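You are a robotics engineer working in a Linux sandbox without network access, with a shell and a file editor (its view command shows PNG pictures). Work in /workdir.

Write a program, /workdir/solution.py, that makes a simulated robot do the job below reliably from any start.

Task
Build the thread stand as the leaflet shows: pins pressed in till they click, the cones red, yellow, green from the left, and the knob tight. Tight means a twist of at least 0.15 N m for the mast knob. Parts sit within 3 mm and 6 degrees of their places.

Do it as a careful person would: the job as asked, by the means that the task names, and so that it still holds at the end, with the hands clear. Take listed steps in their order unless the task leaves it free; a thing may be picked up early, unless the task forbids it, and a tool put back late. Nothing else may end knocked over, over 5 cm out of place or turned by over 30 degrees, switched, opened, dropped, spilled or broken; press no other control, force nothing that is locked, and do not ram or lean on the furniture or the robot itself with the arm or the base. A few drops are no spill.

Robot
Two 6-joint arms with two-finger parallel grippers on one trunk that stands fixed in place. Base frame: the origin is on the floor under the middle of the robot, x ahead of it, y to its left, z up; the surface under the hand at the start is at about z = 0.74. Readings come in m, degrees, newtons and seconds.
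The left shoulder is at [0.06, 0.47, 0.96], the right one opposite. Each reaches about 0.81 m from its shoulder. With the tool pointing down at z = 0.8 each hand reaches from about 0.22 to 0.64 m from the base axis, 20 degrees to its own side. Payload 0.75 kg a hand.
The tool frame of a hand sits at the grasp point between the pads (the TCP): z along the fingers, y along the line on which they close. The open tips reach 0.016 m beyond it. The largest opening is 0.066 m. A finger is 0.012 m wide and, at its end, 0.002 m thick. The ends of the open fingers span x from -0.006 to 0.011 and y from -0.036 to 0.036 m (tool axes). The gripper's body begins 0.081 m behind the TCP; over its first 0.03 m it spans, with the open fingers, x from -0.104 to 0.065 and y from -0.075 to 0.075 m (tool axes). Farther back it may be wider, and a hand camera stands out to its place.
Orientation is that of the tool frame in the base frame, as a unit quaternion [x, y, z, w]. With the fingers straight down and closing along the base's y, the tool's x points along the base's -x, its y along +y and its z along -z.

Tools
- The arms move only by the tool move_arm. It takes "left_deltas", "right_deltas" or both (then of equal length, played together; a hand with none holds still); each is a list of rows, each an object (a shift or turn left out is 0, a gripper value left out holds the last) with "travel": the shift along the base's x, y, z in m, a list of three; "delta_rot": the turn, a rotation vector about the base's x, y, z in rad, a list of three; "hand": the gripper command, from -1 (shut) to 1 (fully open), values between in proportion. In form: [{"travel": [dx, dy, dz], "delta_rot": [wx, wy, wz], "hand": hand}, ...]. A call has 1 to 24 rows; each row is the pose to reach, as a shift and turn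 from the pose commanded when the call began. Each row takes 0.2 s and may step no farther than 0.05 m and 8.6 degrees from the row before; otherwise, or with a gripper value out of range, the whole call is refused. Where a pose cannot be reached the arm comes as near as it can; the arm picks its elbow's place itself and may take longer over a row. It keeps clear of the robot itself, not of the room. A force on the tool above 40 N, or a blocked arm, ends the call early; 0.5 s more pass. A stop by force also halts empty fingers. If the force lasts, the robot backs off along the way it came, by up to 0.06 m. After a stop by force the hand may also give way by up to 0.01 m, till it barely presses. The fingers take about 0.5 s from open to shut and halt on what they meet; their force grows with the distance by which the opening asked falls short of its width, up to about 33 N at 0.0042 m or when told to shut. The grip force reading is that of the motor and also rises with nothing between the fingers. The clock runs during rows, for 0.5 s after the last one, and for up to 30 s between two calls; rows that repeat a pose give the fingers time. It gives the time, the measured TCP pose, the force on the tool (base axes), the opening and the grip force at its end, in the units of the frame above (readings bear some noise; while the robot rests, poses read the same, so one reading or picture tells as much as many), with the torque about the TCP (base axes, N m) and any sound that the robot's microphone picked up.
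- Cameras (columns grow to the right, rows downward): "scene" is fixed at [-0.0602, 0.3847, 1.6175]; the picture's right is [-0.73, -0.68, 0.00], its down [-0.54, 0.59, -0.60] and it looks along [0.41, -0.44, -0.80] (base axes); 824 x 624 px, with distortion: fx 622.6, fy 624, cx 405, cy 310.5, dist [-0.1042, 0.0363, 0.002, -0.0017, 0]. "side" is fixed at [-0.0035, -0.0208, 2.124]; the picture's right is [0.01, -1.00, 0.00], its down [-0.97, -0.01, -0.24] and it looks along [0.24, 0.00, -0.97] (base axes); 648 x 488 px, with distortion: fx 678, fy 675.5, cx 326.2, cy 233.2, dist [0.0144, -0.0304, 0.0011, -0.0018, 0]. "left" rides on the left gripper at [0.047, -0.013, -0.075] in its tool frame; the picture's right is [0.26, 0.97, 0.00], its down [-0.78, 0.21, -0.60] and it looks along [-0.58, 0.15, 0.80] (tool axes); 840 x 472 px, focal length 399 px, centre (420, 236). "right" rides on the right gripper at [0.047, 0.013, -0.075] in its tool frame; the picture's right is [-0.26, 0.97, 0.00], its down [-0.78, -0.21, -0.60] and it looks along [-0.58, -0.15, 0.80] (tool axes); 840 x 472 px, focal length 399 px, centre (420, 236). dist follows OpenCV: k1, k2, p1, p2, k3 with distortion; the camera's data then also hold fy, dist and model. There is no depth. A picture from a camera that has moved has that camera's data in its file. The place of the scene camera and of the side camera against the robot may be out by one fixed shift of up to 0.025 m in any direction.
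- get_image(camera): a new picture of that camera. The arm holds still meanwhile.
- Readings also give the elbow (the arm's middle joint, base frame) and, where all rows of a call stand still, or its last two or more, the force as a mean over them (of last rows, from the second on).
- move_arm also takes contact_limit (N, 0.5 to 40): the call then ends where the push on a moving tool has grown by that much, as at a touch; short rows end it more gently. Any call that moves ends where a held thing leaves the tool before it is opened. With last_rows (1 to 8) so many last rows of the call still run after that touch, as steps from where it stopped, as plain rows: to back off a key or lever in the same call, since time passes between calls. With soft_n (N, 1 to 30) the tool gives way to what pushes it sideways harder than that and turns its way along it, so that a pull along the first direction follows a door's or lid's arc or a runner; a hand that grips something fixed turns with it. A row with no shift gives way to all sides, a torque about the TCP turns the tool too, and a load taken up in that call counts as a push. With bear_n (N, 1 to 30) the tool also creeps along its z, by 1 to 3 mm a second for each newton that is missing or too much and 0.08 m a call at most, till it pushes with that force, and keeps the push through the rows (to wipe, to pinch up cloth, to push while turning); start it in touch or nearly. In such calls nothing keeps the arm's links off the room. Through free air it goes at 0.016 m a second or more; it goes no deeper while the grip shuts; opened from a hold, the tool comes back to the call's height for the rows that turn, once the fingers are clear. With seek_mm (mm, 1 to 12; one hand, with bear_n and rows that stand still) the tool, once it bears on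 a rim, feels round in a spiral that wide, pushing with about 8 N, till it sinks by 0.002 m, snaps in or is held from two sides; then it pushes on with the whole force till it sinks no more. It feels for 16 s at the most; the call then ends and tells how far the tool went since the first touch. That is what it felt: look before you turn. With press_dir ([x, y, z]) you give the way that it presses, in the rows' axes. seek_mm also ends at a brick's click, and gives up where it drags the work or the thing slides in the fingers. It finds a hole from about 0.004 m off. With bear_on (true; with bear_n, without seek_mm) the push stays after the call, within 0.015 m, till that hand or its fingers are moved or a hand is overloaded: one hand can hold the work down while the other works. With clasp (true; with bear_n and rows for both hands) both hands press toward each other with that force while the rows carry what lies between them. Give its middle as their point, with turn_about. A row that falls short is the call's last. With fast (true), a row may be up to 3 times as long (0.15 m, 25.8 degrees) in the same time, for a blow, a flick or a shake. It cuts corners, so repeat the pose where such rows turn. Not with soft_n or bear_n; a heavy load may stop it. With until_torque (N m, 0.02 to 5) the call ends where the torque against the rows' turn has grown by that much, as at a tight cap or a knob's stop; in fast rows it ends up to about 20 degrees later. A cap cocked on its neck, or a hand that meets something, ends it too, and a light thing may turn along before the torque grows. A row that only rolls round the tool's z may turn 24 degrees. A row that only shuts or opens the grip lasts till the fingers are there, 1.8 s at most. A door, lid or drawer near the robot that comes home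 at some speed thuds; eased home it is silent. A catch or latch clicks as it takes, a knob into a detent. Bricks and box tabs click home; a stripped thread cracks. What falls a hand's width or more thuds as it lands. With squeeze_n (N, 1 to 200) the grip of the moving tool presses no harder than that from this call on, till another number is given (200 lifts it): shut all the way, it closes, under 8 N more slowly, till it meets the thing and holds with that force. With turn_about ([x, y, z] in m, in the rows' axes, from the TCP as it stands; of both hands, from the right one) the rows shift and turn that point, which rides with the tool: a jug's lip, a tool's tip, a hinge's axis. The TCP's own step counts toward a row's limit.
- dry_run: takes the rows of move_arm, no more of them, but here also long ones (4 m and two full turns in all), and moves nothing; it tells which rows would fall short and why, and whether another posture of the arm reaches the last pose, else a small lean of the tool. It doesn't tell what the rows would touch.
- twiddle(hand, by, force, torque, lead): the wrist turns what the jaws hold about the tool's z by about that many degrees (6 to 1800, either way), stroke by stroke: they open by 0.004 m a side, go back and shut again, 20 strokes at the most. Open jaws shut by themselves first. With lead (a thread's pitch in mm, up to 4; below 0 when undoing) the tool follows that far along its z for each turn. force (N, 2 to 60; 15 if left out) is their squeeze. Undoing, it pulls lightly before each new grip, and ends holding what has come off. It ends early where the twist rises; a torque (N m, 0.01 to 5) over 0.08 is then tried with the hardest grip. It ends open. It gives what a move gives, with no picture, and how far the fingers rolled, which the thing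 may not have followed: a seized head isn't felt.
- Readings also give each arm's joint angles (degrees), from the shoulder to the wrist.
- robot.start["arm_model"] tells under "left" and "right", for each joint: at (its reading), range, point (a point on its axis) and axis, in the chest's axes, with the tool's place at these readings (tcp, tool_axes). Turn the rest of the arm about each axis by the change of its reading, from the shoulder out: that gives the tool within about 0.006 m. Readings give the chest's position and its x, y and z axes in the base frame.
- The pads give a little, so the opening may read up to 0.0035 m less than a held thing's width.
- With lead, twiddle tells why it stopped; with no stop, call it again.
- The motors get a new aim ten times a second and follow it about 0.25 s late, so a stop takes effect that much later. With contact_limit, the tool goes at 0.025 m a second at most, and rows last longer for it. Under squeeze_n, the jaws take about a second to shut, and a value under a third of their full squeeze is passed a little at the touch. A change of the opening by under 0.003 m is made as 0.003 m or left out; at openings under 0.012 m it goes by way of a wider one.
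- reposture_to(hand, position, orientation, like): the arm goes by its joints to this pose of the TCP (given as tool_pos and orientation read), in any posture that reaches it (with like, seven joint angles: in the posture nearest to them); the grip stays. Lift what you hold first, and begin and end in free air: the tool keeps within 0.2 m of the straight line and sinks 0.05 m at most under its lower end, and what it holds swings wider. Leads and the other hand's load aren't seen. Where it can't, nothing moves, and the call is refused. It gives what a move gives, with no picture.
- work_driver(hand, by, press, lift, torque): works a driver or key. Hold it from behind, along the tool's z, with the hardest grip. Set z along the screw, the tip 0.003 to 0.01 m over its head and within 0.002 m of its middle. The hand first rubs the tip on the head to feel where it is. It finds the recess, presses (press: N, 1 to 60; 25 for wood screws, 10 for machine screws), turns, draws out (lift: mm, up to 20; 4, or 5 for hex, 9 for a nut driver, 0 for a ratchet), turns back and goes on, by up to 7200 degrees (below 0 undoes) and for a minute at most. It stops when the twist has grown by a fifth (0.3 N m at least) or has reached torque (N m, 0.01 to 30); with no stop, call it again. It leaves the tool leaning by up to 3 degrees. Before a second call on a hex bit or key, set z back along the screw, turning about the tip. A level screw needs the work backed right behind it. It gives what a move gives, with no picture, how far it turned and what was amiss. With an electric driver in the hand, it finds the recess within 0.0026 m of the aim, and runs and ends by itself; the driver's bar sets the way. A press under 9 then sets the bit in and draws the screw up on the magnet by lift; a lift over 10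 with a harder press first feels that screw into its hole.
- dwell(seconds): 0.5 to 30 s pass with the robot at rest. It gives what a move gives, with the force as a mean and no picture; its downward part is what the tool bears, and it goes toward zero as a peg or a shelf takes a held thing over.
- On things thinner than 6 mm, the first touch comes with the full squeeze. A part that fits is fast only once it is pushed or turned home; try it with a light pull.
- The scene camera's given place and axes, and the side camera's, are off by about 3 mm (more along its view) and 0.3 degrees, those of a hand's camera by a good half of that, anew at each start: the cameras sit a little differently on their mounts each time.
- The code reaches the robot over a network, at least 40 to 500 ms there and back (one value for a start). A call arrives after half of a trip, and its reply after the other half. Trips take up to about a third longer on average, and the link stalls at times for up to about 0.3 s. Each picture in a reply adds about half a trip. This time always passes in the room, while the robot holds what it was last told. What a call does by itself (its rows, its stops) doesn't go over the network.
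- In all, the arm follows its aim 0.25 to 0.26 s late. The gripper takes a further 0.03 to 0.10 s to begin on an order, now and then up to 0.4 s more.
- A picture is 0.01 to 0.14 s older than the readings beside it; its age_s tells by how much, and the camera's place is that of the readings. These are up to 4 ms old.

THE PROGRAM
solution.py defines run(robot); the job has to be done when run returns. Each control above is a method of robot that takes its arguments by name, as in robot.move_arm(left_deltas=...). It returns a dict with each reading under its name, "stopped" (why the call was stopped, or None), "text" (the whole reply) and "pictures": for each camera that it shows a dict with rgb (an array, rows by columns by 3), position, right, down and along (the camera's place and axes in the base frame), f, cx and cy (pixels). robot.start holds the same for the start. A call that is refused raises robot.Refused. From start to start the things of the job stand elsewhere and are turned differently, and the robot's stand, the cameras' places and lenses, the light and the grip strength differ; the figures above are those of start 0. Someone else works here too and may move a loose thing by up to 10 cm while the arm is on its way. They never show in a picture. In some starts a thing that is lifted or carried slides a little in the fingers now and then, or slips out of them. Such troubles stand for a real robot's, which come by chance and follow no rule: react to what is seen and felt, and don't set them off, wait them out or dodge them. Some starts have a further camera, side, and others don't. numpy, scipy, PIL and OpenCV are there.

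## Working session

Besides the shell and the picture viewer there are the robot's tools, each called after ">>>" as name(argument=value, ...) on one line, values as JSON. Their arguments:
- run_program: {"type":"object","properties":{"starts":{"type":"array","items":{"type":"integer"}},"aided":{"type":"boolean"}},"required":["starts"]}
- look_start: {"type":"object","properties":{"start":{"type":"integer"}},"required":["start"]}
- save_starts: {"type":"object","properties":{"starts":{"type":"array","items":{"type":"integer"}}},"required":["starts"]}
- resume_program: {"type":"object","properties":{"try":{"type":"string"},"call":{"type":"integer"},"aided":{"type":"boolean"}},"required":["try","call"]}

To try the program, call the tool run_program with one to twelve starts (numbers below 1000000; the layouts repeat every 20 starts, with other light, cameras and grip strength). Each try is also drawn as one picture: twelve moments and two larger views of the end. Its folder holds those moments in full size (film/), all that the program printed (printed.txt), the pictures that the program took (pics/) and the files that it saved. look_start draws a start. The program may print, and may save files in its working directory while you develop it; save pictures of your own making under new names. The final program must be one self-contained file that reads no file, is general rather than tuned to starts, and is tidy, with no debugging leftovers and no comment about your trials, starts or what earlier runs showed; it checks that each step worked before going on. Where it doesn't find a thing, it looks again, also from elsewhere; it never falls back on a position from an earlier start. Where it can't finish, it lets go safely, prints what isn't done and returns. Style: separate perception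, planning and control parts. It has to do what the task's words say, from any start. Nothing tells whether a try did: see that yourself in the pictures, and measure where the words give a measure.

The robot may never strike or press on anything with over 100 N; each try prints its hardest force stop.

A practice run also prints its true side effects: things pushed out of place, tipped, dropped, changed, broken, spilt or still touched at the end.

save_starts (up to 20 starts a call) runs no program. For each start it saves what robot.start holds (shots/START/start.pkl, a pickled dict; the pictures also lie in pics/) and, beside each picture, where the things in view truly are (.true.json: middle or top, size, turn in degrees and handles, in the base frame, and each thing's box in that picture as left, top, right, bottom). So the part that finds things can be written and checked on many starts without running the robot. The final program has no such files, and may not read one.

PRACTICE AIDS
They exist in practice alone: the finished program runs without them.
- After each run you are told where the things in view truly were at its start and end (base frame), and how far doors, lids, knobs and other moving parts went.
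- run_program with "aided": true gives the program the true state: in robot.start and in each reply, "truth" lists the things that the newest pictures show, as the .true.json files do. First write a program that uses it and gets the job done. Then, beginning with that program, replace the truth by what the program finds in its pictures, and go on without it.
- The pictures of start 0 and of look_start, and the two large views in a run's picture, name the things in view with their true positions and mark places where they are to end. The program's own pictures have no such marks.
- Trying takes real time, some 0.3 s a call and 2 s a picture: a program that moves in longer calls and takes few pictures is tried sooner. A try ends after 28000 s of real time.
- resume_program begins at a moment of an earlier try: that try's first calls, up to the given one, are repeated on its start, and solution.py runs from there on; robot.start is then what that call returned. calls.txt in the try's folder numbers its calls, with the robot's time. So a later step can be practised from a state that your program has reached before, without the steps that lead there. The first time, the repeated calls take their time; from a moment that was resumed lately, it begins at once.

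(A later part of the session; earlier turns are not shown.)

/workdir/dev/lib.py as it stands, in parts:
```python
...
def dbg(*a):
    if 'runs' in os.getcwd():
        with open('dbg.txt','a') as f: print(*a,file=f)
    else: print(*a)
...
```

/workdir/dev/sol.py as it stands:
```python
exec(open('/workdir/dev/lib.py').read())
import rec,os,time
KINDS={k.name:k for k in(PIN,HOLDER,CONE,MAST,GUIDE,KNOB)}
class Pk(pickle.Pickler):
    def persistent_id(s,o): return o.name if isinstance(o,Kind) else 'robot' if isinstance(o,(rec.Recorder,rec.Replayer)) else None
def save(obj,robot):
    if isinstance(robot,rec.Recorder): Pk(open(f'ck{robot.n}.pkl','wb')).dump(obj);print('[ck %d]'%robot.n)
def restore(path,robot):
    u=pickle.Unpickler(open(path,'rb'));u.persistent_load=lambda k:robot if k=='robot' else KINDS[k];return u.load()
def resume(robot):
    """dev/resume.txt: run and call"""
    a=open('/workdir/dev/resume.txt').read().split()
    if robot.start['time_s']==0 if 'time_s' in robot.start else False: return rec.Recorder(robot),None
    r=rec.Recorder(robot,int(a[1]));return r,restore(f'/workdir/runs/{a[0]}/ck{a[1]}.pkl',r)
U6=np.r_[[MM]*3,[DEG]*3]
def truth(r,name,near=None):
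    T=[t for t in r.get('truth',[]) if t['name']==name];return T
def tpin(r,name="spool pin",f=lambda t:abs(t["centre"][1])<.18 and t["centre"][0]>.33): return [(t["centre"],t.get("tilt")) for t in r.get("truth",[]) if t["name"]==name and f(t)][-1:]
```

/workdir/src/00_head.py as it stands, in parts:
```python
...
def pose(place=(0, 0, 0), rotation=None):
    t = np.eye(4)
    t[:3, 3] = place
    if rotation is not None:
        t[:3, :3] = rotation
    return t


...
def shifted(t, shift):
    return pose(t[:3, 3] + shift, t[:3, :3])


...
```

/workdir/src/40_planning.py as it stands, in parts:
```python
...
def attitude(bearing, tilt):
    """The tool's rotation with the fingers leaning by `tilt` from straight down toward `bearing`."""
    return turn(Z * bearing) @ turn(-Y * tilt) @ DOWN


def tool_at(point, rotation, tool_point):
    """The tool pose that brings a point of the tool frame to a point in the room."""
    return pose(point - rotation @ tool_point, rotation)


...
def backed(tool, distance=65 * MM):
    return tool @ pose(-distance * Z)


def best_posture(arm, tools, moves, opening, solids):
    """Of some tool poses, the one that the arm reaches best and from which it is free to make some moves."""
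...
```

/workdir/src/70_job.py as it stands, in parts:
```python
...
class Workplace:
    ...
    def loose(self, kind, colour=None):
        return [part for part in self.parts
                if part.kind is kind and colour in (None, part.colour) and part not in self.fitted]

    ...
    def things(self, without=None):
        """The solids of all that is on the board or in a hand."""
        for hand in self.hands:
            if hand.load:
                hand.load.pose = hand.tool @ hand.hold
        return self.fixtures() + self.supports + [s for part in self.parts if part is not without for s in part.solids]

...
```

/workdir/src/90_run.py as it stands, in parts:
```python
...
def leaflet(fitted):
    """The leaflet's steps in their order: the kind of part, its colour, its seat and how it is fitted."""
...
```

```bash
cd /workdir; cat > dev/reach.py <<'E'
import sys;sys.path.insert(0,'/workdir/dev')
from sol import *
def ck(run,step):
    n=[l.split() for l in open(f'runs/{run}/dbg.txt') if l.startswith(f'STEP {step} ')][0][-2];return restore(f'runs/{run}/ck{n}.pkl',None),n
if __name__=='__main__':
  for s in (1,2,10,11):
    w,n=ck(f'034_start{s}',10);kind,_,seat,_=list(islice(leaflet(w.fitted),10,11))[0];part=w.loose(GUIDE)[0];S=w.things(part);print('start',s,n)
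    for h in w.hands:
      sg=SIDES[h.name]
      for nm,pt,b in (('bar16',(0,16*sg,4.5),-sg*90),('bar50',(0,50*sg,4.5),-sg*90),('bar70',(0,70*sg,4.5),-sg*90),('stem',(-24,0,4.5),0),('stem85',(-24,85*sg,4.5),0)):
        o=[]
        for tilt in (0,15,30,38,46,55,65):
            g=tool_at(np.array(pt)*MM,attitude(b*DEG,tilt*DEG),PINCH)
            p=best_posture(h.arm,[seat.pose@g],seat.moves,.038,S);k=best_posture(h.arm,[part.pose@g],lambda t:[shifted(t,LIFT*Z),backed(t)],.038,S)
            o.append(('%.1f'%p.cost if p else ' - ')+'/'+('%.1f'%k.cost if k else ' - '))
        print('  ',h.name[0],nm.ljust(7),'  '.join(o))
E
python dev/reach.py; grep -h "SETBACK\|relay\|fetch" runs/034_start2/dbg.txt runs/034_start10/dbg.txt | cut -c1-120 | uniq
```

```text
start 1 710
   l bar16    - / -   0.0/ -   0.0/ -   0.0/ -   0.1/ -   0.1/ -   0.3/ - 
   l bar50    - / -   0.0/ -   0.0/ -   0.0/ -   0.1/ -   0.1/ -   0.3/ - 
   l bar70   0.5/ -   0.0/ -   0.0/ -   0.0/ -   0.1/ -   0.1/ -   0.3/ - 
   l stem     - / -   0.1/ -   0.1/ -   0.1/ -   0.1/ -   0.1/ -   0.2/ - 
   l stem85  0.0/ -   0.0/ -   0.1/ -   0.1/ -   0.1/ -   0.1/ -   0.3/ - 
   r bar16    - /0.1   - / -   0.0/ -   0.0/ -   0.0/ -   0.1/ -   0.3/ - 
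   r bar50    - /0.1  0.3/ -   0.0/ -   0.0/ -   0.1/ -   0.1/ -   0.3/ - 
   r bar70    - /0.1  0.0/ -   0.0/ -   0.0/ -   0.1/ -   0.1/ -   0.3/ - 
   r stem     - /0.4   - / -   1.0/ -   0.1/ -   0.1/ -   0.1/ -   0.1/ - 
   r stem85   - /0.3  0.0/ -   0.1/ -   0.1/ -   0.1/ -   0.1/ -   0.2/ - 
start 2 791
   l bar16    - / -   0.0/ -   0.0/ -   0.1/ -   0.1/ -   0.1/ -   0.2/ - 
   l bar50   0.6/ -   0.0/ -   0.1/ -   0.1/ -   0.1/ -   0.1/ -   0.2/ - 
   l bar70   0.1/ -   0.0/ -   0.1/ -   0.1/ -   0.1/ -   0.1/ -   0.2/ - 
   l stem     - / -   0.0/ -   0.0/ -   0.1/ -   0.1/ -   0.1/ -   0.3/ - 
   l stem85  0.0/ -   0.0/ -   0.0/ -   0.1/ -   0.1/ -   0.2/ -   0.5/ - 
   r bar16    - /0.1   - / -    - / -    - / -    - / -   0.1/ -   0.1/ - 
   r bar50    - /0.5   - / -    - / -    - / -   0.0/ -   0.1/ -   0.1/ - 
   r bar70    - / -    - / -    - / -   0.2/ -   0.0/ -   0.1/ -   0.2/ - 
   r stem     - /0.5   - / -    - / -    - / -    - / -    - / -    - / - 
   r stem85   - / -    - / -   0.8/ -   0.0/ -   0.1/ -   0.1/ -   0.1/ - 
start 10 745
   l bar16    - / -    - / -   1.0/ -   0.0/ -   0.0/ -   0.1/ -   0.2/ - 
   l bar50    - / -    - / -   0.0/ -   0.0/ -   0.1/ -   0.1/ -   0.2/ - 
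   l bar70    - / -    - / -   0.0/ -   0.0/ -   0.1/ -   0.1/ -   0.2/ - 
   l stem     - / -    - / -    - / -   0.5/ -   0.1/ -   0.1/ -   0.1/ - 
   l stem85   - / -   0.1/ -   0.0/ -   0.1/ -   0.1/ -   0.1/ -   0.2/ - 
   r bar16    - /0.1   - / -   0.0/ -   0.0/ -   0.1/ -   0.1/ -   0.3/ - 
   r bar50    - /0.1  0.5/ -   0.0/ -   0.1/ -   0.1/ -   0.1/ -   0.3/ - 
   r bar70    - /0.1  0.1/ -   0.0/ -   0.1/ -   0.1/ -   0.1/ -   0.3/ - 
   r stem     - /0.8   - / -   0.0/ -   0.0/ -   0.1/ -   0.1/ -   0.1/ - 
   r stem85   - /0.5  0.0/ -   0.0/ -   0.1/ -   0.1/ -   0.1/ -   0.2/ - 
start 11 833
   l bar16   0.3/ -   0.0/ -   0.0/ -   0.0/ -   0.1/ -   0.1/ -   0.3/ - 
   l bar50   0.0/ -   0.0/ -   0.0/ -   0.1/ -   0.1/ -   0.1/ -   0.3/ - 
   l bar70   0.0/ -   0.0/ -   0.0/ -   0.1/ -   0.1/ -   0.1/ -   0.3/ - 
   l stem    0.1/ -   0.0/ -   0.1/ -   0.1/ -   0.1/ -   0.1/ -   0.2/ - 
   l stem85  0.0/ -   0.0/ -   0.1/ -   0.1/ -   0.1/ -   0.1/ -   0.4/ - 
   r bar16    - /0.1   - / -    - / -   0.1/ -   0.0/ -   0.1/ -   0.2/ - 
   r bar50    - /0.1   - / -   0.1/ -   0.0/ -   0.0/ -   0.1/ -   0.3/ - 
   r bar70    - /0.1   - / -   0.0/ -   0.0/ -   0.0/ -   0.1/ -   0.3/ - 
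   r stem     - /0.3   - / -    - / -    - / -    - / -    - / -   0.3/ - 
   r stem85   - /0.3   - / -   0.1/ -   0.1/ -   0.1/ -   0.1/ -   0.1/ - 
  fetch pin left 0.88 0.77 [ 53.27  25.41 103.11 -32.81  43.16  84.57]
  fetch pin right 0.98 0.77 [57.65 54.64 47.66  1.23 56.21 -3.5 ]
  fetch pin right 0.13 0.1 [53.14 48.31 57.43  1.17 66.81 -7.94]
  relay 1.4083566717209868 0.009172938880100106 [-0.1  -0.06  0.  ]
  fetch holder left 0.02 0.0 [44.53 33.73 94.51 -5.04 47.54 -2.28]
  relay 1.2329870805904597 0.01256301154239701 [-0.1  -0.06  0.  ]
  fetch holder left 0.02 0.0 [51.31 44.39 74.15 -4.69 57.91  3.93]
  fetch holder right 0.19 0.1 [ 50.84  52.68  57.82   7.18  64.75 121.81]
  fetch red cone left 0.0 0.0 [44.41 27.91 90.66 -4.48 58.32 -2.82]
  fetch yellow cone left 0.01 0.0 [51.2  39.21 70.81 -4.24 66.82  3.57]
  SETBACK the yellow cone is 6.8 mm and 1 degrees from its place
  fetch yellow cone left 0.01 0.0 [51.07 40.41 68.57 -3.99 68.89  3.36]
  fetch green cone left 0.43 0.36 [56.46 42.48 66.12 -3.44 53.44 -6.19]
  fetch mast right 0.14 0.04 [ 42.82  48.72  55.5   55.18  47.74 -76.65]
  SETBACK no hand can bring the thread guide to its place
  fetch pin right 0.84 0.77 [56.01 50.6  55.49  4.22 52.21 -5.35]
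  fetch pin right 0.15 0.1 [52.08 45.04 63.64  1.52 63.65  6.89]
  fetch pin right 0.0 0.0 [45.76 37.74 76.97  2.77 65.52  0.06]
  fetch holder right 0.87 0.77 [ 60.36  55.28  55.42 -13.47  49.89  37.17]
  fetch holder right 0.14 0.0 [ 51.45  53.9   54.7    2.74  71.39 125.04]
  fetch holder right 0.02 0.0 [45.54 42.34 77.4   3.24 61.25 -0.31]
  fetch red cone left 0.0 0.0 [49.33 41.96 64.96  1.31 72.88  5.8 ]
  fetch yellow cone left 0.42 0.36 [53.98 45.79 59.1   3.33 60.46 -5.39]
  relay 2.0468297677956544 0.0035798055346145203 [-0.13  0.02  0.  ]
  fetch green cone right 0.0 0.0 [45.81 36.62 74.85  2.57 69.29  0.29]
  fetch mast right 0.14 0.04 [ 61.61  37.85  75.8  -60.23  55.14  94.81]
  SETBACK no hand can bring the thread guide to its place
```

```bash
cd /workdir; ls; ls src dev runs | head -120; wc -l src/*.py
```

```text
dev
pics
runs
shots
solution.py
src
start0
dev:
__pycache__
ba0.py
cal1.py
cal2.py
ed.py
err0.py
exp.py
exp_pins.py
fine.py
fine2.py
fine3.py
fine4.py
fine5.py
fing0.py
fing1.py
fr0.py
ikfit.py
kin0.py
lg.py
lib.py
mkviews.py
mode.txt
mont.py
ov0.py
plat.py
play.py
reach.py
rec.py
resume.txt
rp1.py
rp2.py
shelf.py
sol.py
stair.py
stair2.py
stiff.py
t1.py
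t2.py
t3.py
t4.py
t5.py
vis0.py

runs:
002_start2
003_start0
005_start0
005_start2
006_start0
007_start0
008_start1
008_start10
008_start11
008_start2
008_start7
009_start0
010_start0
011_start0
012_start0
013_start0
014_start0
015_start0
016_start0
017_start0
018_start0
019_start0
020_start0
021_start0
022_start0
023_start0
024_start0
025_start0
026_start0
027_start0
028_start0
029_start0
030_start0
031_start0
032_start0
033_start0
034_start1
034_start10
034_start11
034_start2

src:
00_head.py
10_kit.py
20_perception.py
30_calibration.py
40_planning.py
50_control.py
70_job.py
80_steps.py
90_run.py
  118 src/00_head.py
  276 src/10_kit.py
  398 src/20_perception.py
  143 src/30_calibration.py
  245 src/40_planning.py
  242 src/50_control.py
  193 src/70_job.py
  284 src/80_steps.py
  134 src/90_run.py
 2033 total
```

```bash
cd /workdir; cat src/00_head.py src/10_kit.py
```

```text
"""Builds the thread stand: pins, holders, cones, mast, thread guide and knob.

The file runs from the bottom layer up: geometry, the kit's shapes, perception, arm
calibration, planning, control, and the job itself. Lengths are in metres. Places are in the
stand frame: origin on the board under the middle of the base plate, x toward the mast socket,
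y to the left, z up.
"""
from collections import namedtuple
from itertools import islice, takewhile

import cv2
import numpy as np
from scipy.linalg import block_diag
from scipy.spatial.transform import Rotation

MM = 0.001
DEG = np.pi / 180
X, Y, Z = np.eye(3)
TWIST_UNITS = np.repeat([MM, DEG], 3)


class Setback(Exception):
    """A step did not work out; the message says what was seen or felt."""


class Stopped(Setback):
    """The robot ended a move early."""


# ==================================================================================================
# Geometry
# ==================================================================================================

def unit(v):
    v = np.asarray(v, float)
    return v / np.maximum(np.linalg.norm(v, axis=-1, keepdims=True), 1e-12)


def norm(v):
    return float(np.linalg.norm(v))


def skew(v):
    return np.array([[0, -v[2], v[1]], [v[2], 0, -v[0]], [-v[1], v[0], 0]])


def turn(w):
    """The rotation matrix of a rotation vector."""
    angle = norm(w)
    if angle < 1e-12:
        return np.eye(3)
    k = skew(w) / angle
    return np.eye(3) + np.sin(angle) * k + (1 - np.cos(angle)) * k @ k


def rotvec(rotation):
    return Rotation.from_matrix(rotation).as_rotvec()


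def pose(place=(0, 0, 0), rotation=None):
    t = np.eye(4)
    t[:3, 3] = place
    if rotation is not None:
        t[:3, :3] = rotation
    return t


def inverse(t):
    return pose(-t[:3, :3].T @ t[:3, 3], t[:3, :3].T)


def carry(t, points):
    return np.asarray(points) @ t[:3, :3].T + t[:3, 3]


def shifted(t, shift):
    return pose(t[:3, 3] + shift, t[:3, :3])


def swung(t, centre, w):
    """The pose t turned by the rotation vector w about a point."""
    r = turn(w)
    return pose(centre + r @ (t[:3, 3] - centre), r @ t[:3, :3])


def nudged(t, twist):
    """The pose t shifted by twist[:3] and turned about its own origin by twist[3:]."""
    return pose(t[:3, 3] + twist[:3], turn(twist[3:]) @ t[:3, :3])


def gap(to, origin):
    """The twist that nudges one pose onto another."""
    return np.r_[to[:3, 3] - origin[:3, 3], rotvec(to[:3, :3] @ origin[:3, :3].T)]


def lever(arm):
    """Maps a twist about one point to the same motion about a point that lies `arm` from it."""
    m = np.eye(6)
    m[:3, 3:] = -skew(arm)
    return m


def spread(shift, angle):
    """A twist covariance from standard deviations in millimetres and degrees."""
    return np.diag(np.r_[np.broadcast_to(shift, 3) * MM, np.broadcast_to(angle, 3) * DEG] ** 2)


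def heading(t):
    return np.arctan2(t[1, 0], t[0, 0])


def lean(t):
    """The angle between a pose's z axis and the vertical."""
    return np.arccos(np.clip(t[2, 2], -1, 1))


def wrapped(angle, period=2 * np.pi):
    return (angle + period / 2) % period - period / 2


# ==================================================================================================
# The shapes of the kit and of the grippers
# ==================================================================================================

BOARD_HEIGHT = 0.749                      # of the board's top over the floor
BOARD_MIDDLE = np.array([8.2, 0, -0.6]) * MM
BOARD_HALF = np.array([165, 400]) * MM
PLATE_HALF = np.array([64, 135]) * MM
PLATE_TOP = 15.6 * MM
HOLES = [np.array([-20 * MM, y * MM, PLATE_TOP]) for y in (85, 0, -85)]       # from the left
HOLE_RADIUS = 4.15 * MM
SOCKET = np.array([43, 0, 45.7]) * MM
SOCKET_OUTER, SOCKET_INNER = 12.45 * MM, 9 * MM                               # half widths

# One finger in the tool frame, with y counted outward from the face that grips.
FINGER_EDGES = np.array([[[-1.43, -0.05, 16.25], [-14.54, 3.58, -20]],
                         [[-1.43, -0.05, 16.25], [8.5, -0.02, 16.27]],
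                         [[8.8, 5.03, 12.3], [14.54, 16.08, -15]]]) * MM
FINGER_HULLS = [np.array([[-1.5, 0, 16.3], [8.5, 0, 16.3], [8.5, 3, 16.3], [-31, 8, -66],
                          [-31, 45, -66], [21, 29, -47], [21, 5, -47]]) * MM,
                np.array([[28, 5, -44], [32, 6, -50], [29, 24, -45], [33, 25, -51], [20, 7, -59],
                          [20, 27, -59], [0, 9, -68], [0, 30, -68], [18, 5, -42],
                          [20, 27, -44]]) * MM]
TIP = np.array([3.5, 0, 16.25]) * MM      # between the ends of the fingers
FULL_OPENING = 66 * MM


GRIPPER_BOXES = np.array([[[-104, -75, -111], [65, 75, -81]], [[-104, -45, -150], [45, 45, -111]],
                          [[-45, -45, -240], [45, 45, -150]]]) * MM

# A box, or a cylinder about its z axis, by the pose of its middle and its half sizes.
Solid = namedtuple("Solid", "pose half is_round")


def box(low, high, frame=np.eye(4)):
    low, high = np.asarray(low, float), np.asarray(high, float)
    return Solid(frame @ pose((low + high) / 2), (high - low) / 2, False)


def cylinder(radius, bottom, top):
    return Solid(pose(Z * (bottom + top) / 2), np.array([radius, radius, (top - bottom) / 2]), True)


def surface_points(solid, step):
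    """Points all over a solid's surface."""
    axes = [np.linspace(-half, half, int(np.ceil(2 * half / step)) + 1) for half in solid.half]
    if solid.is_round:
        points = np.vstack([ring(z * Z, solid.half[0], 12)[:, :3] for z in axes[2]])
    else:
        points = np.stack(np.meshgrid(*axes), -1).reshape(-1, 3)
        points = points[np.isclose(np.abs(points), solid.half).any(1)]
    return carry(solid.pose, points)


def finger_points(points, sign, opening):
    return points * [1, sign, 1] + sign * opening / 2 * Y


def gripper_points(opening):
    """Points all over a gripper, in its tool frame."""
    parts = np.linspace(0, 1, 9)[:, None, None]
    hull = FINGER_HULLS[0]
    finger = np.vstack([((1 - parts) * hull[[0, 1, 2, 2, 0]] + parts * hull[[3, 6, 4, 5, 4]]).reshape(-1, 3),
                        FINGER_HULLS[1]])
    return np.vstack([finger_points(finger, sign, opening) for sign in (1, -1)]
                     + [surface_points(box(*corners), step * MM)
                        for corners, step in zip(GRIPPER_BOXES, (16, 30, 30))])


def gripper_solids(tool, opening):
    fingers = [box([-33 * MM, -opening / 2 - 45 * MM, -81 * MM], [33 * MM, opening / 2 + 45 * MM, -15 * MM], tool),
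               box([-14 * MM, -opening / 2 - 16 * MM, -15 * MM], [15 * MM, opening / 2 + 16 * MM, TIP[2]], tool)]
    return fingers + [box(*corners, tool) for corners in GRIPPER_BOXES]


# What always stands there: the bench, the plate and its socket. The arms also keep out of the
# space behind the board, where the leaflet leans, and of that beside it.
FIXTURES = [box([-0.4, -0.9, -0.2], [0.6, 0.9, 0]),
            box([*-PLATE_HALF, 0], [*PLATE_HALF, PLATE_TOP]),
            box([SOCKET[0] - SOCKET_OUTER, -SOCKET_OUTER, 0], [SOCKET[0] + SOCKET_OUTER, SOCKET_OUTER, SOCKET[2]]),
            box([0, -0.23, 0], [0.2, 0.23, 0.34], pose([0.178, 0, -0.009], turn(Y * 25 * DEG))),
            box([-0.3, 0.425, 0], [0.4, 0.9, 0.13])]
# In the robot's base frame: its own platform, and the space outside its shoulders.
SURROUNDINGS = [box([-0.4, -0.7, 0], [0.196, 0.7, 0.835]),
                box([-0.4, 0.6, 0], [1, 0.9, 2]), box([-0.4, -0.9, 0], [1, -0.6, 2])]


def camera_mount(side):
    """The nominal pose of a hand's camera in its tool frame; side is 1 for left, -1 for right."""
    along = unit([-0.5762, 0.1533 * side, 0.8028])
    right = unit([0.2565 * side, 0.9665, 0])
    right = unit(right - along * (right @ along))
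    return pose([0.047, -0.01254 * side, -0.0751], np.c_[right, np.cross(along, right), along])


# An edge is sampled as rows of (point, tangent, direction that leads off the surface).
def line(a, b, outward, count):
    a, b = np.asarray(a, float), np.asarray(b, float)
    along = 0.04 + 0.92 * (np.arange(count) + 0.5) / count
    return np.hstack([a + np.outer(along, b - a), np.tile(unit(b - a), (count, 1)),
                      np.tile(outward, (count, 1))])


def ring(centre, radius, count, start=0.0, end=2 * np.pi):
    angle = start + (np.arange(count) + 0.5) * (end - start) / count
    out = np.c_[np.cos(angle), np.sin(angle), np.zeros(count)]
    return np.hstack([centre + radius * out, np.cross(Z, out), out])


def rectangle(centre, half, step):
    """The four sides of a level rectangle."""
    hx, hy = np.broadcast_to(half, 2)
    return [line(centre + s * a - b, centre + s * a + b, unit(s * a), max(3, int(2 * norm(b) / step)))
            for a, b in ((hx * X, hy * Y), (hy * Y, hx * X)) for s in (1, -1)]


def facing(edge, eye):
    """The cosine between the wall under a sampled edge and the line of sight to it."""
    return (unit(eye - edge[:, :3]) * edge[:, 6:]).sum(1)


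def prism_edges(foot, top, eye, step):
    """The edges in sight of a convex body between two level polygons, given counter-clockwise."""
    walls = unit(np.cross(np.roll(foot, -1, 0) - foot, top - foot))
    edges = [np.empty((0, 9))]
    for i, wall in enumerate(walls):
        after = (i + 1) % len(foot)
        for a, b, other in ((top[i], top[after], Z), (foot[i], foot[after], -Z), (foot[i], top[i], walls[i - 1])):
            sights = np.array([wall, other]) @ unit(eye - (a + b) / 2)
            if sights.prod() < 0 or (sights.min() > 0.12 and wall @ other < 0.5):
                edges.append(line(a, b, unit(wall + other), max(2, int(norm(b - a) / step))))
    return np.vstack(edges)


def polygon(width, corners, height):
    """The corners of a regular polygon of a width across its flats, with a flat toward x."""
    return ring(height * Z, width / 2 / np.cos(np.pi / corners), corners)[:, :3]


def box_edges(solid, eye, step):
    foot, top = (carry(solid.pose, solid.half * [[1, 1, z], [-1, 1, z], [-1, -1, z], [1, -1, z]]) for z in (-1, 1))
    return prism_edges(foot, top, eye, step)


def flanks(bottom, top, eye, count):
    """The two straight outlines of a frustum, whose ends are given as (radius, height)."""
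    (r0, z0), (r1, z1) = np.array([bottom, top]) * MM
    at_eye = r0 + (r1 - r0) * (eye[2] - z0) / (z1 - z0)
    half = np.arccos(np.clip(at_eye / max(norm(eye[:2]), 1e-6), -1, 1))
    ways = [turn(Z * (np.arctan2(eye[1], eye[0]) + sign * half)) @ X for sign in (1, -1)]
    edges = np.vstack([line(r0 * way + z0 * Z, r1 * way + z1 * Z, way, count) for way in ways])
    return edges if 0.1 < half < np.pi - 0.1 else edges[:0]


def rim(radius, height, face, eye, count):
    """What is in sight of the rim of a round end that faces up (1) or down (-1)."""
    edge = ring(height * MM * Z, radius * MM, count)
    return edge if face * unit(eye - height * MM * Z)[2] > 0.15 else edge[facing(edge, eye) > 0.1]


def mouth(edge, eye):
    """The edge of a hole in a part's top, if the top is in sight."""
    return edge if unit(eye - edge[0, :3])[2] > 0.3 else edge[:0]


# ---- the parts: each has its origin in the middle of its foot, and z up as it is fitted -----------

PIN_LENGTH, PEG_LENGTH = 87 * MM, 10.3 * MM
HOLDER_HEIGHT, CONE_HEIGHT, KNOB_HEIGHT, GUIDE_HEIGHT = 30 * MM, 105 * MM, 16 * MM, 8.6 * MM
MAST_SHOULDER, MAST_STUB, MAST_LENGTH = 184.5 * MM, 192.5 * MM, 206 * MM
EYES = [np.array([-63, y, 0]) * MM for y in (85, 0, -85)]
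GUIDE_BAR = box([-12 * MM, -100 * MM, 0], [12 * MM, 100 * MM, GUIDE_HEIGHT])
GUIDE_ARMS = [box(eye + [8 * MM, -3 * MM, 0], [-12 * MM, eye[1] + 3 * MM, GUIDE_HEIGHT]) for eye in EYES]
GUIDE_RINGS = [Solid(pose(eye + GUIDE_HEIGHT / 2 * Z), np.array([8 * MM, 8 * MM, GUIDE_HEIGHT / 2]), True)
               for eye in EYES]
MAST_BOXES = [box([-7 * MM, -7 * MM, 0], [7 * MM, 7 * MM, MAST_SHOULDER]),
              box([-4.7 * MM, -4.7 * MM, MAST_SHOULDER], [4.7 * MM, 4.7 * MM, MAST_STUB])]


def pin_edges(eye):
    return [rim(3.8, 87, 1, eye, 16), flanks((6, 80), (3.8, 87), eye, 3), flanks((6, 12), (6, 80), eye, 16),
            rim(6, 10.3, -1, eye, 10), flanks((3.8, 2), (3.8, 9), eye, 3), rim(3, 0, -1, eye, 8)]


def holder_edges(eye):
    bore = polygon(12.4 * MM, 8, HOLDER_HEIGHT)
    bore = np.vstack([line(a, b, unit((a + b) * [1, 1, 0]), 2) for a, b in zip(bore, np.roll(bore, 1, 0))])
    return [prism_edges(polygon(36.3 * MM, 8, 0), polygon(29.7 * MM, 8, HOLDER_HEIGHT), eye, 3.5 * MM), mouth(bore, eye)]


def cone_edges(eye):
    return [flanks((27.9, 13), (20.3, 91), eye, 20), rim(12.8, 105, 1, eye, 20),
            mouth(ring(CONE_HEIGHT * Z, 9.7 * MM, 20), eye)]


def mast_edges(eye):
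    return [box_edges(MAST_BOXES[0], eye, 4.5 * MM), box_edges(MAST_BOXES[1], eye, 2 * MM),
            flanks((2.4, 194), (2.4, 205), eye, 8)]


def guide_edges(eye):
    top = GUIDE_HEIGHT * Z
    edges = [box_edges(GUIDE_BAR, eye, 6 * MM), mouth(np.vstack(rectangle(top, 5.05 * MM, 2.5 * MM)), eye)]
    for arm, centre in zip(GUIDE_ARMS, EYES):
        lengthwise = box_edges(arm, eye, 7 * MM)
        edges += [lengthwise[np.abs(lengthwise[:, 3]) > 0.9],
                  ring(centre + top, 8 * MM, 10, 0.6, 2 * np.pi - 0.6), mouth(ring(centre + top, 3.5 * MM, 8), eye)]
    return edges


def knob_edges(eye):
    return [rim(14.4, 16, 1, eye, 36), flanks((14.8, 0), (14.8, 16), eye, 4), rim(13.6, 0, -1, eye, 12),
            mouth(ring(KNOB_HEIGHT * Z, 2.9 * MM, 8), eye)]


# `repeat` is the turn about z after which a part looks the same (0 if it is round).
Kind = namedtuple("Kind", "name solids edges repeat")

PIN = Kind("pin", [cylinder(4 * MM, 0, PIN_LENGTH), cylinder(6 * MM, PEG_LENGTH, 83 * MM)], pin_edges, 0)
HOLDER = Kind("holder", [cylinder(19 * MM, 0, 15 * MM), cylinder(16.5 * MM, 0, HOLDER_HEIGHT)], holder_edges, np.pi / 4)
CONE = Kind("cone", [cylinder(r * MM, 0, z * MM) for r, z in ((28, 35), (25.5, 58), (23, 80), (21, 96), (13, 105))],
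            cone_edges, 0)
MAST = Kind("mast", MAST_BOXES + [cylinder(2.5 * MM, MAST_STUB, MAST_LENGTH)], mast_edges, np.pi / 2)
GUIDE = Kind("thread guide", [GUIDE_BAR] + GUIDE_ARMS + GUIDE_RINGS, guide_edges, 2 * np.pi)
KNOB = Kind("knob", [cylinder(15 * MM, 0, KNOB_HEIGHT)], knob_edges, 0)

# A way for a part to rest: its pose but for place and heading, the level cuts through it by which
# it is spotted, as (height in mm, colour, whether the colour ends there), and what it rests on.
Stance = namedtuple("Stance", "pose cuts supports")


def stances(kind, colour):
    rails = [box([-0.1, -0.03, 0], [0.1, 0.03, 10 * MM])]
    return {"pin": [Stance(pose(3.3 * MM * Z), [(90, colour, True)], [box([-0.02, -0.03, 0], [0.02, 0.03, 14 * MM])])],
            "holder": [Stance(pose(), [(29.5, colour, True)], [])],
            "cone": [Stance(pose(), [(14, colour, False), (50, colour, False), (88, colour, False),
                                     (104.5, "black", True)], [])],
            "mast": [Stance(pose([-MAST_LENGTH / 2, 0, 17 * MM], turn(Y * np.pi / 2)),
                            [(23.5, colour, True), (19, colour, True)], rails)],
            "thread guide": [Stance(pose(10 * MM * Z), [(18, colour, True)], placed(rails, pose(rotation=turn(Z * np.pi / 2))))],
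            "knob": [Stance(pose(), [(15.5, colour, True)], [])]}[kind.name]


def placed(solids, t):
    return [solid._replace(pose=t @ solid.pose) for solid in solids]


def distances(points, solids):
    """The distance from each point to the nearest solid; below zero inside it."""
    least = np.ones(len(points))
    for solid in solids:
        local = np.abs(carry(inverse(solid.pose), points))
        if solid.is_round:
            local[:, 0], local[:, 1] = np.hypot(local[:, 0], local[:, 1]), 0
        over = local - solid.half
        least = np.minimum(least, np.linalg.norm(np.maximum(over, 0), axis=1) + np.minimum(over.max(1), 0))
    return least


def blocked(eye, points, solids, swell=0.0):
    """Which points lie behind or inside a solid, as seen from a place."""
    hit = np.zeros(len(points), bool)
    for solid in solids:
        local, half = inverse(solid.pose), solid.half + swell
        start = carry(local, eye)
        run = carry(local, points) - start + 1e-12
        bounds = np.sort([(-half - start) / run, (half - start) / run], axis=0)
        if solid.is_round:
            flat = (run[:, :2] ** 2).sum(1)
            nearest = -(run[:, :2] @ start[:2]) / flat
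            chord = np.sqrt(np.maximum(nearest ** 2 - (start[:2] @ start[:2] - half[0] ** 2) / flat, 0))
            bounds[:, :, :2] = np.array([nearest - chord, nearest + chord])[..., None]
        hit |= np.maximum(bounds[0].max(1), 0) < np.minimum(bounds[1].min(1), 1)
    return hit
```

```bash
cd /workdir; cat src/40_planning.py
```

```text
# ==================================================================================================
# Planning: postures, clear paths and places to look from
# ==================================================================================================

DOWN = np.diag([-1.0, 1.0, -1.0])


def attitude(bearing, tilt):
    """The tool's rotation with the fingers leaning by `tilt` from straight down toward `bearing`."""
    return turn(Z * bearing) @ turn(-Y * tilt) @ DOWN


def tool_at(point, rotation, tool_point):
    """The tool pose that brings a point of the tool frame to a point in the room."""
    return pose(point - rotation @ tool_point, rotation)


def clearance(points, solids):
    return distances(points, solids).min()


class Arm:
    """An arm as the planner knows it: read joint angles against true poses in the stand frame."""

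    LOWEST = np.radians([-120, -80, 37, -110, 15, -168])
    HIGHEST = np.radians([120, 65, 150, 110, 120, 168])

    def __init__(self, name, calibration):
        self.name, self.calibration, self.chain = name, calibration, calibration.chains[name]

    @property
    def shoulder(self):
        return carry(self.calibration.frame(self.name), self.chain.points[1])

    @property
    def mount(self):
        return self.calibration.mount(self.name)

    def bend(self, q):
        return self.calibration.bend(self.name, self.chain.weight_torques(q))

    def tool(self, q):
        return self.calibration.frame(self.name) @ self.chain.forward(q + self.bend(q))

    def joints(self, tool, slack=0.0):
        """The joint angles for a tool pose, or None if they lie outside the working range."""
        q = self.chain.solve(inverse(self.calibration.frame(self.name)) @ tool)
        if q is None or (q < self.LOWEST - 0.2).any() or (q > self.HIGHEST + 0.2).any():
            return None
        q = q - self.bend(q)
        return q if ((q > self.LOWEST - slack) & (q < self.HIGHEST + slack)).all() else None

    def strain(self, q):
        """Grows from 0 toward 1 for each joint that nears the end of its working range."""
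        room = np.minimum(q - self.LOWEST, self.HIGHEST - q) / np.radians([10, 10, 14, 50, 25, 40])
        return (np.maximum(1 - room, 0) ** 2).sum()

    def outward(self, point):
        """The bearing from the shoulder to a point."""
        return np.arctan2(*(point - self.shoulder)[1::-1])


def straight_path(arm, start, goal, pivot=(0, 0, 0)):
    """Joint angles that take a point of the tool along a straight line, or None."""
    start, goal = start @ pose(pivot), goal @ pose(pivot)
    twist = gap(goal, start)
    count = int(2 + norm(twist[:3]) / (8 * MM) + norm(twist[3:]) / (4 * DEG))
    path = [arm.joints(nudged(start, part * twist) @ inverse(pose(pivot)), 5 * DEG)
            for part in np.linspace(0, 1, count)]
    return None if any(q is None for q in path) else np.array(path)


def clear_path(arm, start, goal, points, solids, margin=14 * MM):
    """Joint angles that take the points of a hand from one posture to another past the solids.

    The arm lifts and draws in on the way as far as it has to. Near the two ends the path may be
    as tight as they are themselves.
    """
    def room(q):
        return clearance(carry(arm.tool(q), points), solids)

    parts = np.linspace(0, 1, 25)
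    ease = np.clip(np.minimum(parts, 1 - parts) / 0.2, 0, 1)
    allowed = np.where(parts < 0.5, min(room(start), margin), min(room(goal), margin)) - 2 * MM
    allowed = allowed + ease * (margin - allowed)
    for lift, draw in np.radians([(0, 0), (4, 0), (8, 0), (14, 0), (22, 0), (22, 25), (32, 0), (32, 30), (45, 30)]):
        along = np.clip((parts - 0.12) / 0.76, 0, 1) if lift else parts
        detour = np.array([0, -lift - draw, draw, 0, lift, 0])
        path = np.clip(start + np.outer(along, goal - start) + np.outer(ease, detour),
                       arm.LOWEST - 6 * DEG, arm.HIGHEST + 6 * DEG)
        if all(room(q) > least for q, least in zip(path[1:-1], allowed[1:-1])):
            return path
    return None


Vantage = namedtuple("Vantage", "q tool eye")


def vantages(arm, point, distance, points, solids, tilts=(-30, -15, 0, 15, 30, 45)):
    """Clear postures from which the hand's camera sees a point between the open fingers."""
    camera = arm.mount[:3, 3]
    sight = camera + distance * unit(TIP - camera)
    found = []
    for bearing in arm.outward(point) + np.radians(np.arange(-120, 121, 20)):
        for tilt in np.radians(tilts):
            tool = tool_at(point, attitude(bearing, tilt), sight)
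            q = arm.joints(tool)
            if q is not None and clearance(carry(tool, points), solids) > 20 * MM:
                found.append(Vantage(q, tool, carry(tool, camera)))
    return found


# ---- grasps ---------------------------------------------------------------------------------------

PINCH = np.array([3.5, 0, 13]) * MM       # the middle of the patch with which the fingers hold
LIFT = 28 * MM                            # by which a part is first raised straight up
HOVER = 14 * MM                           # over the height at which a part would first touch

# `tool` is the tool's pose in the part's frame, `width` the part's where it is held, `opening`
# that of the fingers on their way to it, and `cost` grows as the grasp gets less sure.
Grasp = namedtuple("Grasp", "tool width opening cost")
Posture = namedtuple("Posture", "cost tool")
Transfer = namedtuple("Transfer", "cost hand part grasp pick place seat")


class Seat(namedtuple("Seat", "base offset depth repeat swing", defaults=[0])):
    """Where a part is to be put: the part that it goes on (or None) and its pose on that, how far
    it is lowered from the first touch, the turn after which it sits the same (0 for any), and how
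    far the hand must be free to turn it either way."""

    @property
    def pose(self):
        return self.offset if self.base is None else self.base.pose @ self.offset

    @property
    def place(self):
        return self.pose[:3, 3]

    @property
    def axis(self):
        return self.base.pose[:3, 2] if self.base else Z

    def turned(self, t, angle):
        return swung(t, self.place, self.axis * angle)

    def poses(self):
        return [self.turned(self.pose, angle) for angle in turns(self.repeat)]

    def nearest(self, near):
        """The way of sitting here that is nearest to a pose."""
        angle = rotvec(near[:3, :3] @ self.pose[:3, :3].T) @ self.axis
        return self.turned(self.pose, angle - wrapped(angle, self.repeat) if self.repeat else angle)

    def tool(self, hand):
        """The tool pose with which a hand's load sits here."""
        return self.nearest(hand.tool @ hand.hold) @ inverse(hand.hold)

    def moves(self, tool):
        """The poses that a hand must reach from one in which it holds a part here."""
        swings = [self.turned(tool, sign * self.swing) for sign in (1, -1) if self.swing]
        return [shifted(tool, (self.depth + HOVER) * self.axis), backed(tool)] + swings


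def grasps(kind):
    """The ways to hold a part, the surest first."""
    def family(points, bearing, tilts, width, room, best_tilt=0):
        return [Grasp(tool_at(np.array(point) * MM, attitude(bearing, tilt * DEG), PINCH), width * MM,
                      (width + room) * MM, 0.15 * i + ((abs(tilt) - best_tilt) / 25) ** 2)
                for i, point in enumerate(points) for tilt in tilts]

    leaning = [0, 8, -8, 15, -15, 22, -22, 30, -30, 38, -38]
    options = {"pin": lambda: family([(0, 0, 68), (0, 0, 54)], 0, leaning, 12, 14),
               "holder": lambda: family([(0, 0, 15)], 0, leaning, 33, 18),
               "cone": lambda: family([(0, 0, 78)], 0, leaning, 43, 20),
               "mast": lambda: family([(0, 0, 150), (0, 0, 165), (0, 0, 135)], 0, [45, 55, 65, 75, -45, -55, -65], 14, 14, 50),
               "thread guide": lambda: [grasp for sign in (1, -1) for way in (1, -1) for grasp in family(
                   [(0, sign * y, 4.5) for y in (16, 30, 50)], way * np.pi / 2, leaning, 24, 14)],
               "knob": lambda: family([(0, 0, 9)], 0, leaning, 29, 16)}[kind.name]()
    return sorted(options, key=lambda grasp: grasp.cost)


def turns(repeat):
    return np.arange(0, 2 * np.pi - 1e-6, repeat or 15 * DEG)


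def backed(tool, distance=65 * MM):
    return tool @ pose(-distance * Z)


def best_posture(arm, tools, moves, opening, solids):
    """Of some tool poses, the one that the arm reaches best and from which it is free to make some moves."""
    reached = []
    for tool in (tool for tool in tools if tool[2, 2] < -0.1):
        ends = [tool, *moves(tool)] if arm.joints(tool) is not None else [tool]
        joints = list(takewhile(lambda q: q is not None, map(arm.joints, ends)))
        if len(joints) == len(ends):
            reached.append((max(map(arm.strain, joints)) + 0.04 * abs(joints[0][5]), ends))
    points, best = gripper_points(opening), None
    low, high = [s for s in solids if is_low(s)], [s for s in solids if not is_low(s)]
    for strain, (tool, *ends) in sorted(reached, key=lambda option: option[0]):
        if best is not None and strain > best.cost:
            break
        sweep = np.vstack([carry(tool, points)] + [carry(nudged(tool, gap(end, tool) * part), points)
                                                   for end in ends for part in (0.33, 0.66, 1)])
        room = clearance(sweep, high)
        cost = strain + 1.5 * max(1 - room / (12 * MM), 0) ** 2
        if room > 3 * MM and (best is None or cost < best.cost) and clearance(sweep, low) > 0.5 * MM:
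            best = Posture(cost, tool)
    return best


def plan_transfer(hand, part, seat, solids, limit=np.inf):
    """The best way for a hand to take a part to a seat, if there is one that costs less than a limit."""
    best, goals = None, seat.poses()
    starts = [part.pose @ pose(rotation=turn(Z * angle)) for angle in turns(part.kind.repeat)]
    for grasp in grasps(part.kind):
        if grasp.cost >= limit:
            break
        place = best_posture(hand.arm, [goal @ grasp.tool for goal in goals], seat.moves, grasp.opening, solids)
        if place is not None and grasp.cost + place.cost < limit:
            pick = best_posture(hand.arm, [start @ grasp.tool for start in starts],
                                lambda tool: [shifted(tool, part.lift * Z), backed(tool)], grasp.opening, solids)
            if pick is not None and grasp.cost + place.cost + pick.cost < limit:
                limit = grasp.cost + place.cost + pick.cost
                best = Transfer(limit, hand, part, grasp, pick.tool, place.tool, seat)
    return best


def swing_range(arm, tool, seat, opening, solids):
    """The angles to which a hand can turn about a seat's axis, anticlockwise and clockwise."""
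    def is_free(angle):
        turned = seat.turned(tool, angle)
        q = arm.joints(turned)
        return (q is not None and arm.strain(q) < 1.2
                and clearance(carry(turned, gripper_points(opening)), solids) > 8 * MM)

    return [sign * max([15 * DEG, *takewhile(lambda angle: is_free(sign * angle), np.radians(range(20, 81, 5)))])
            for sign in (1, -1)]


def is_low(solid):
    """Whether a solid is the bench, the plate or a rest, on which the fingers may close in."""
    return lean(solid.pose) < 0.1 and solid.pose[2, 3] + solid.half[2] < PLATE_TOP + MM and solid.half[:2].min() > 18 * MM and not solid.is_round
```

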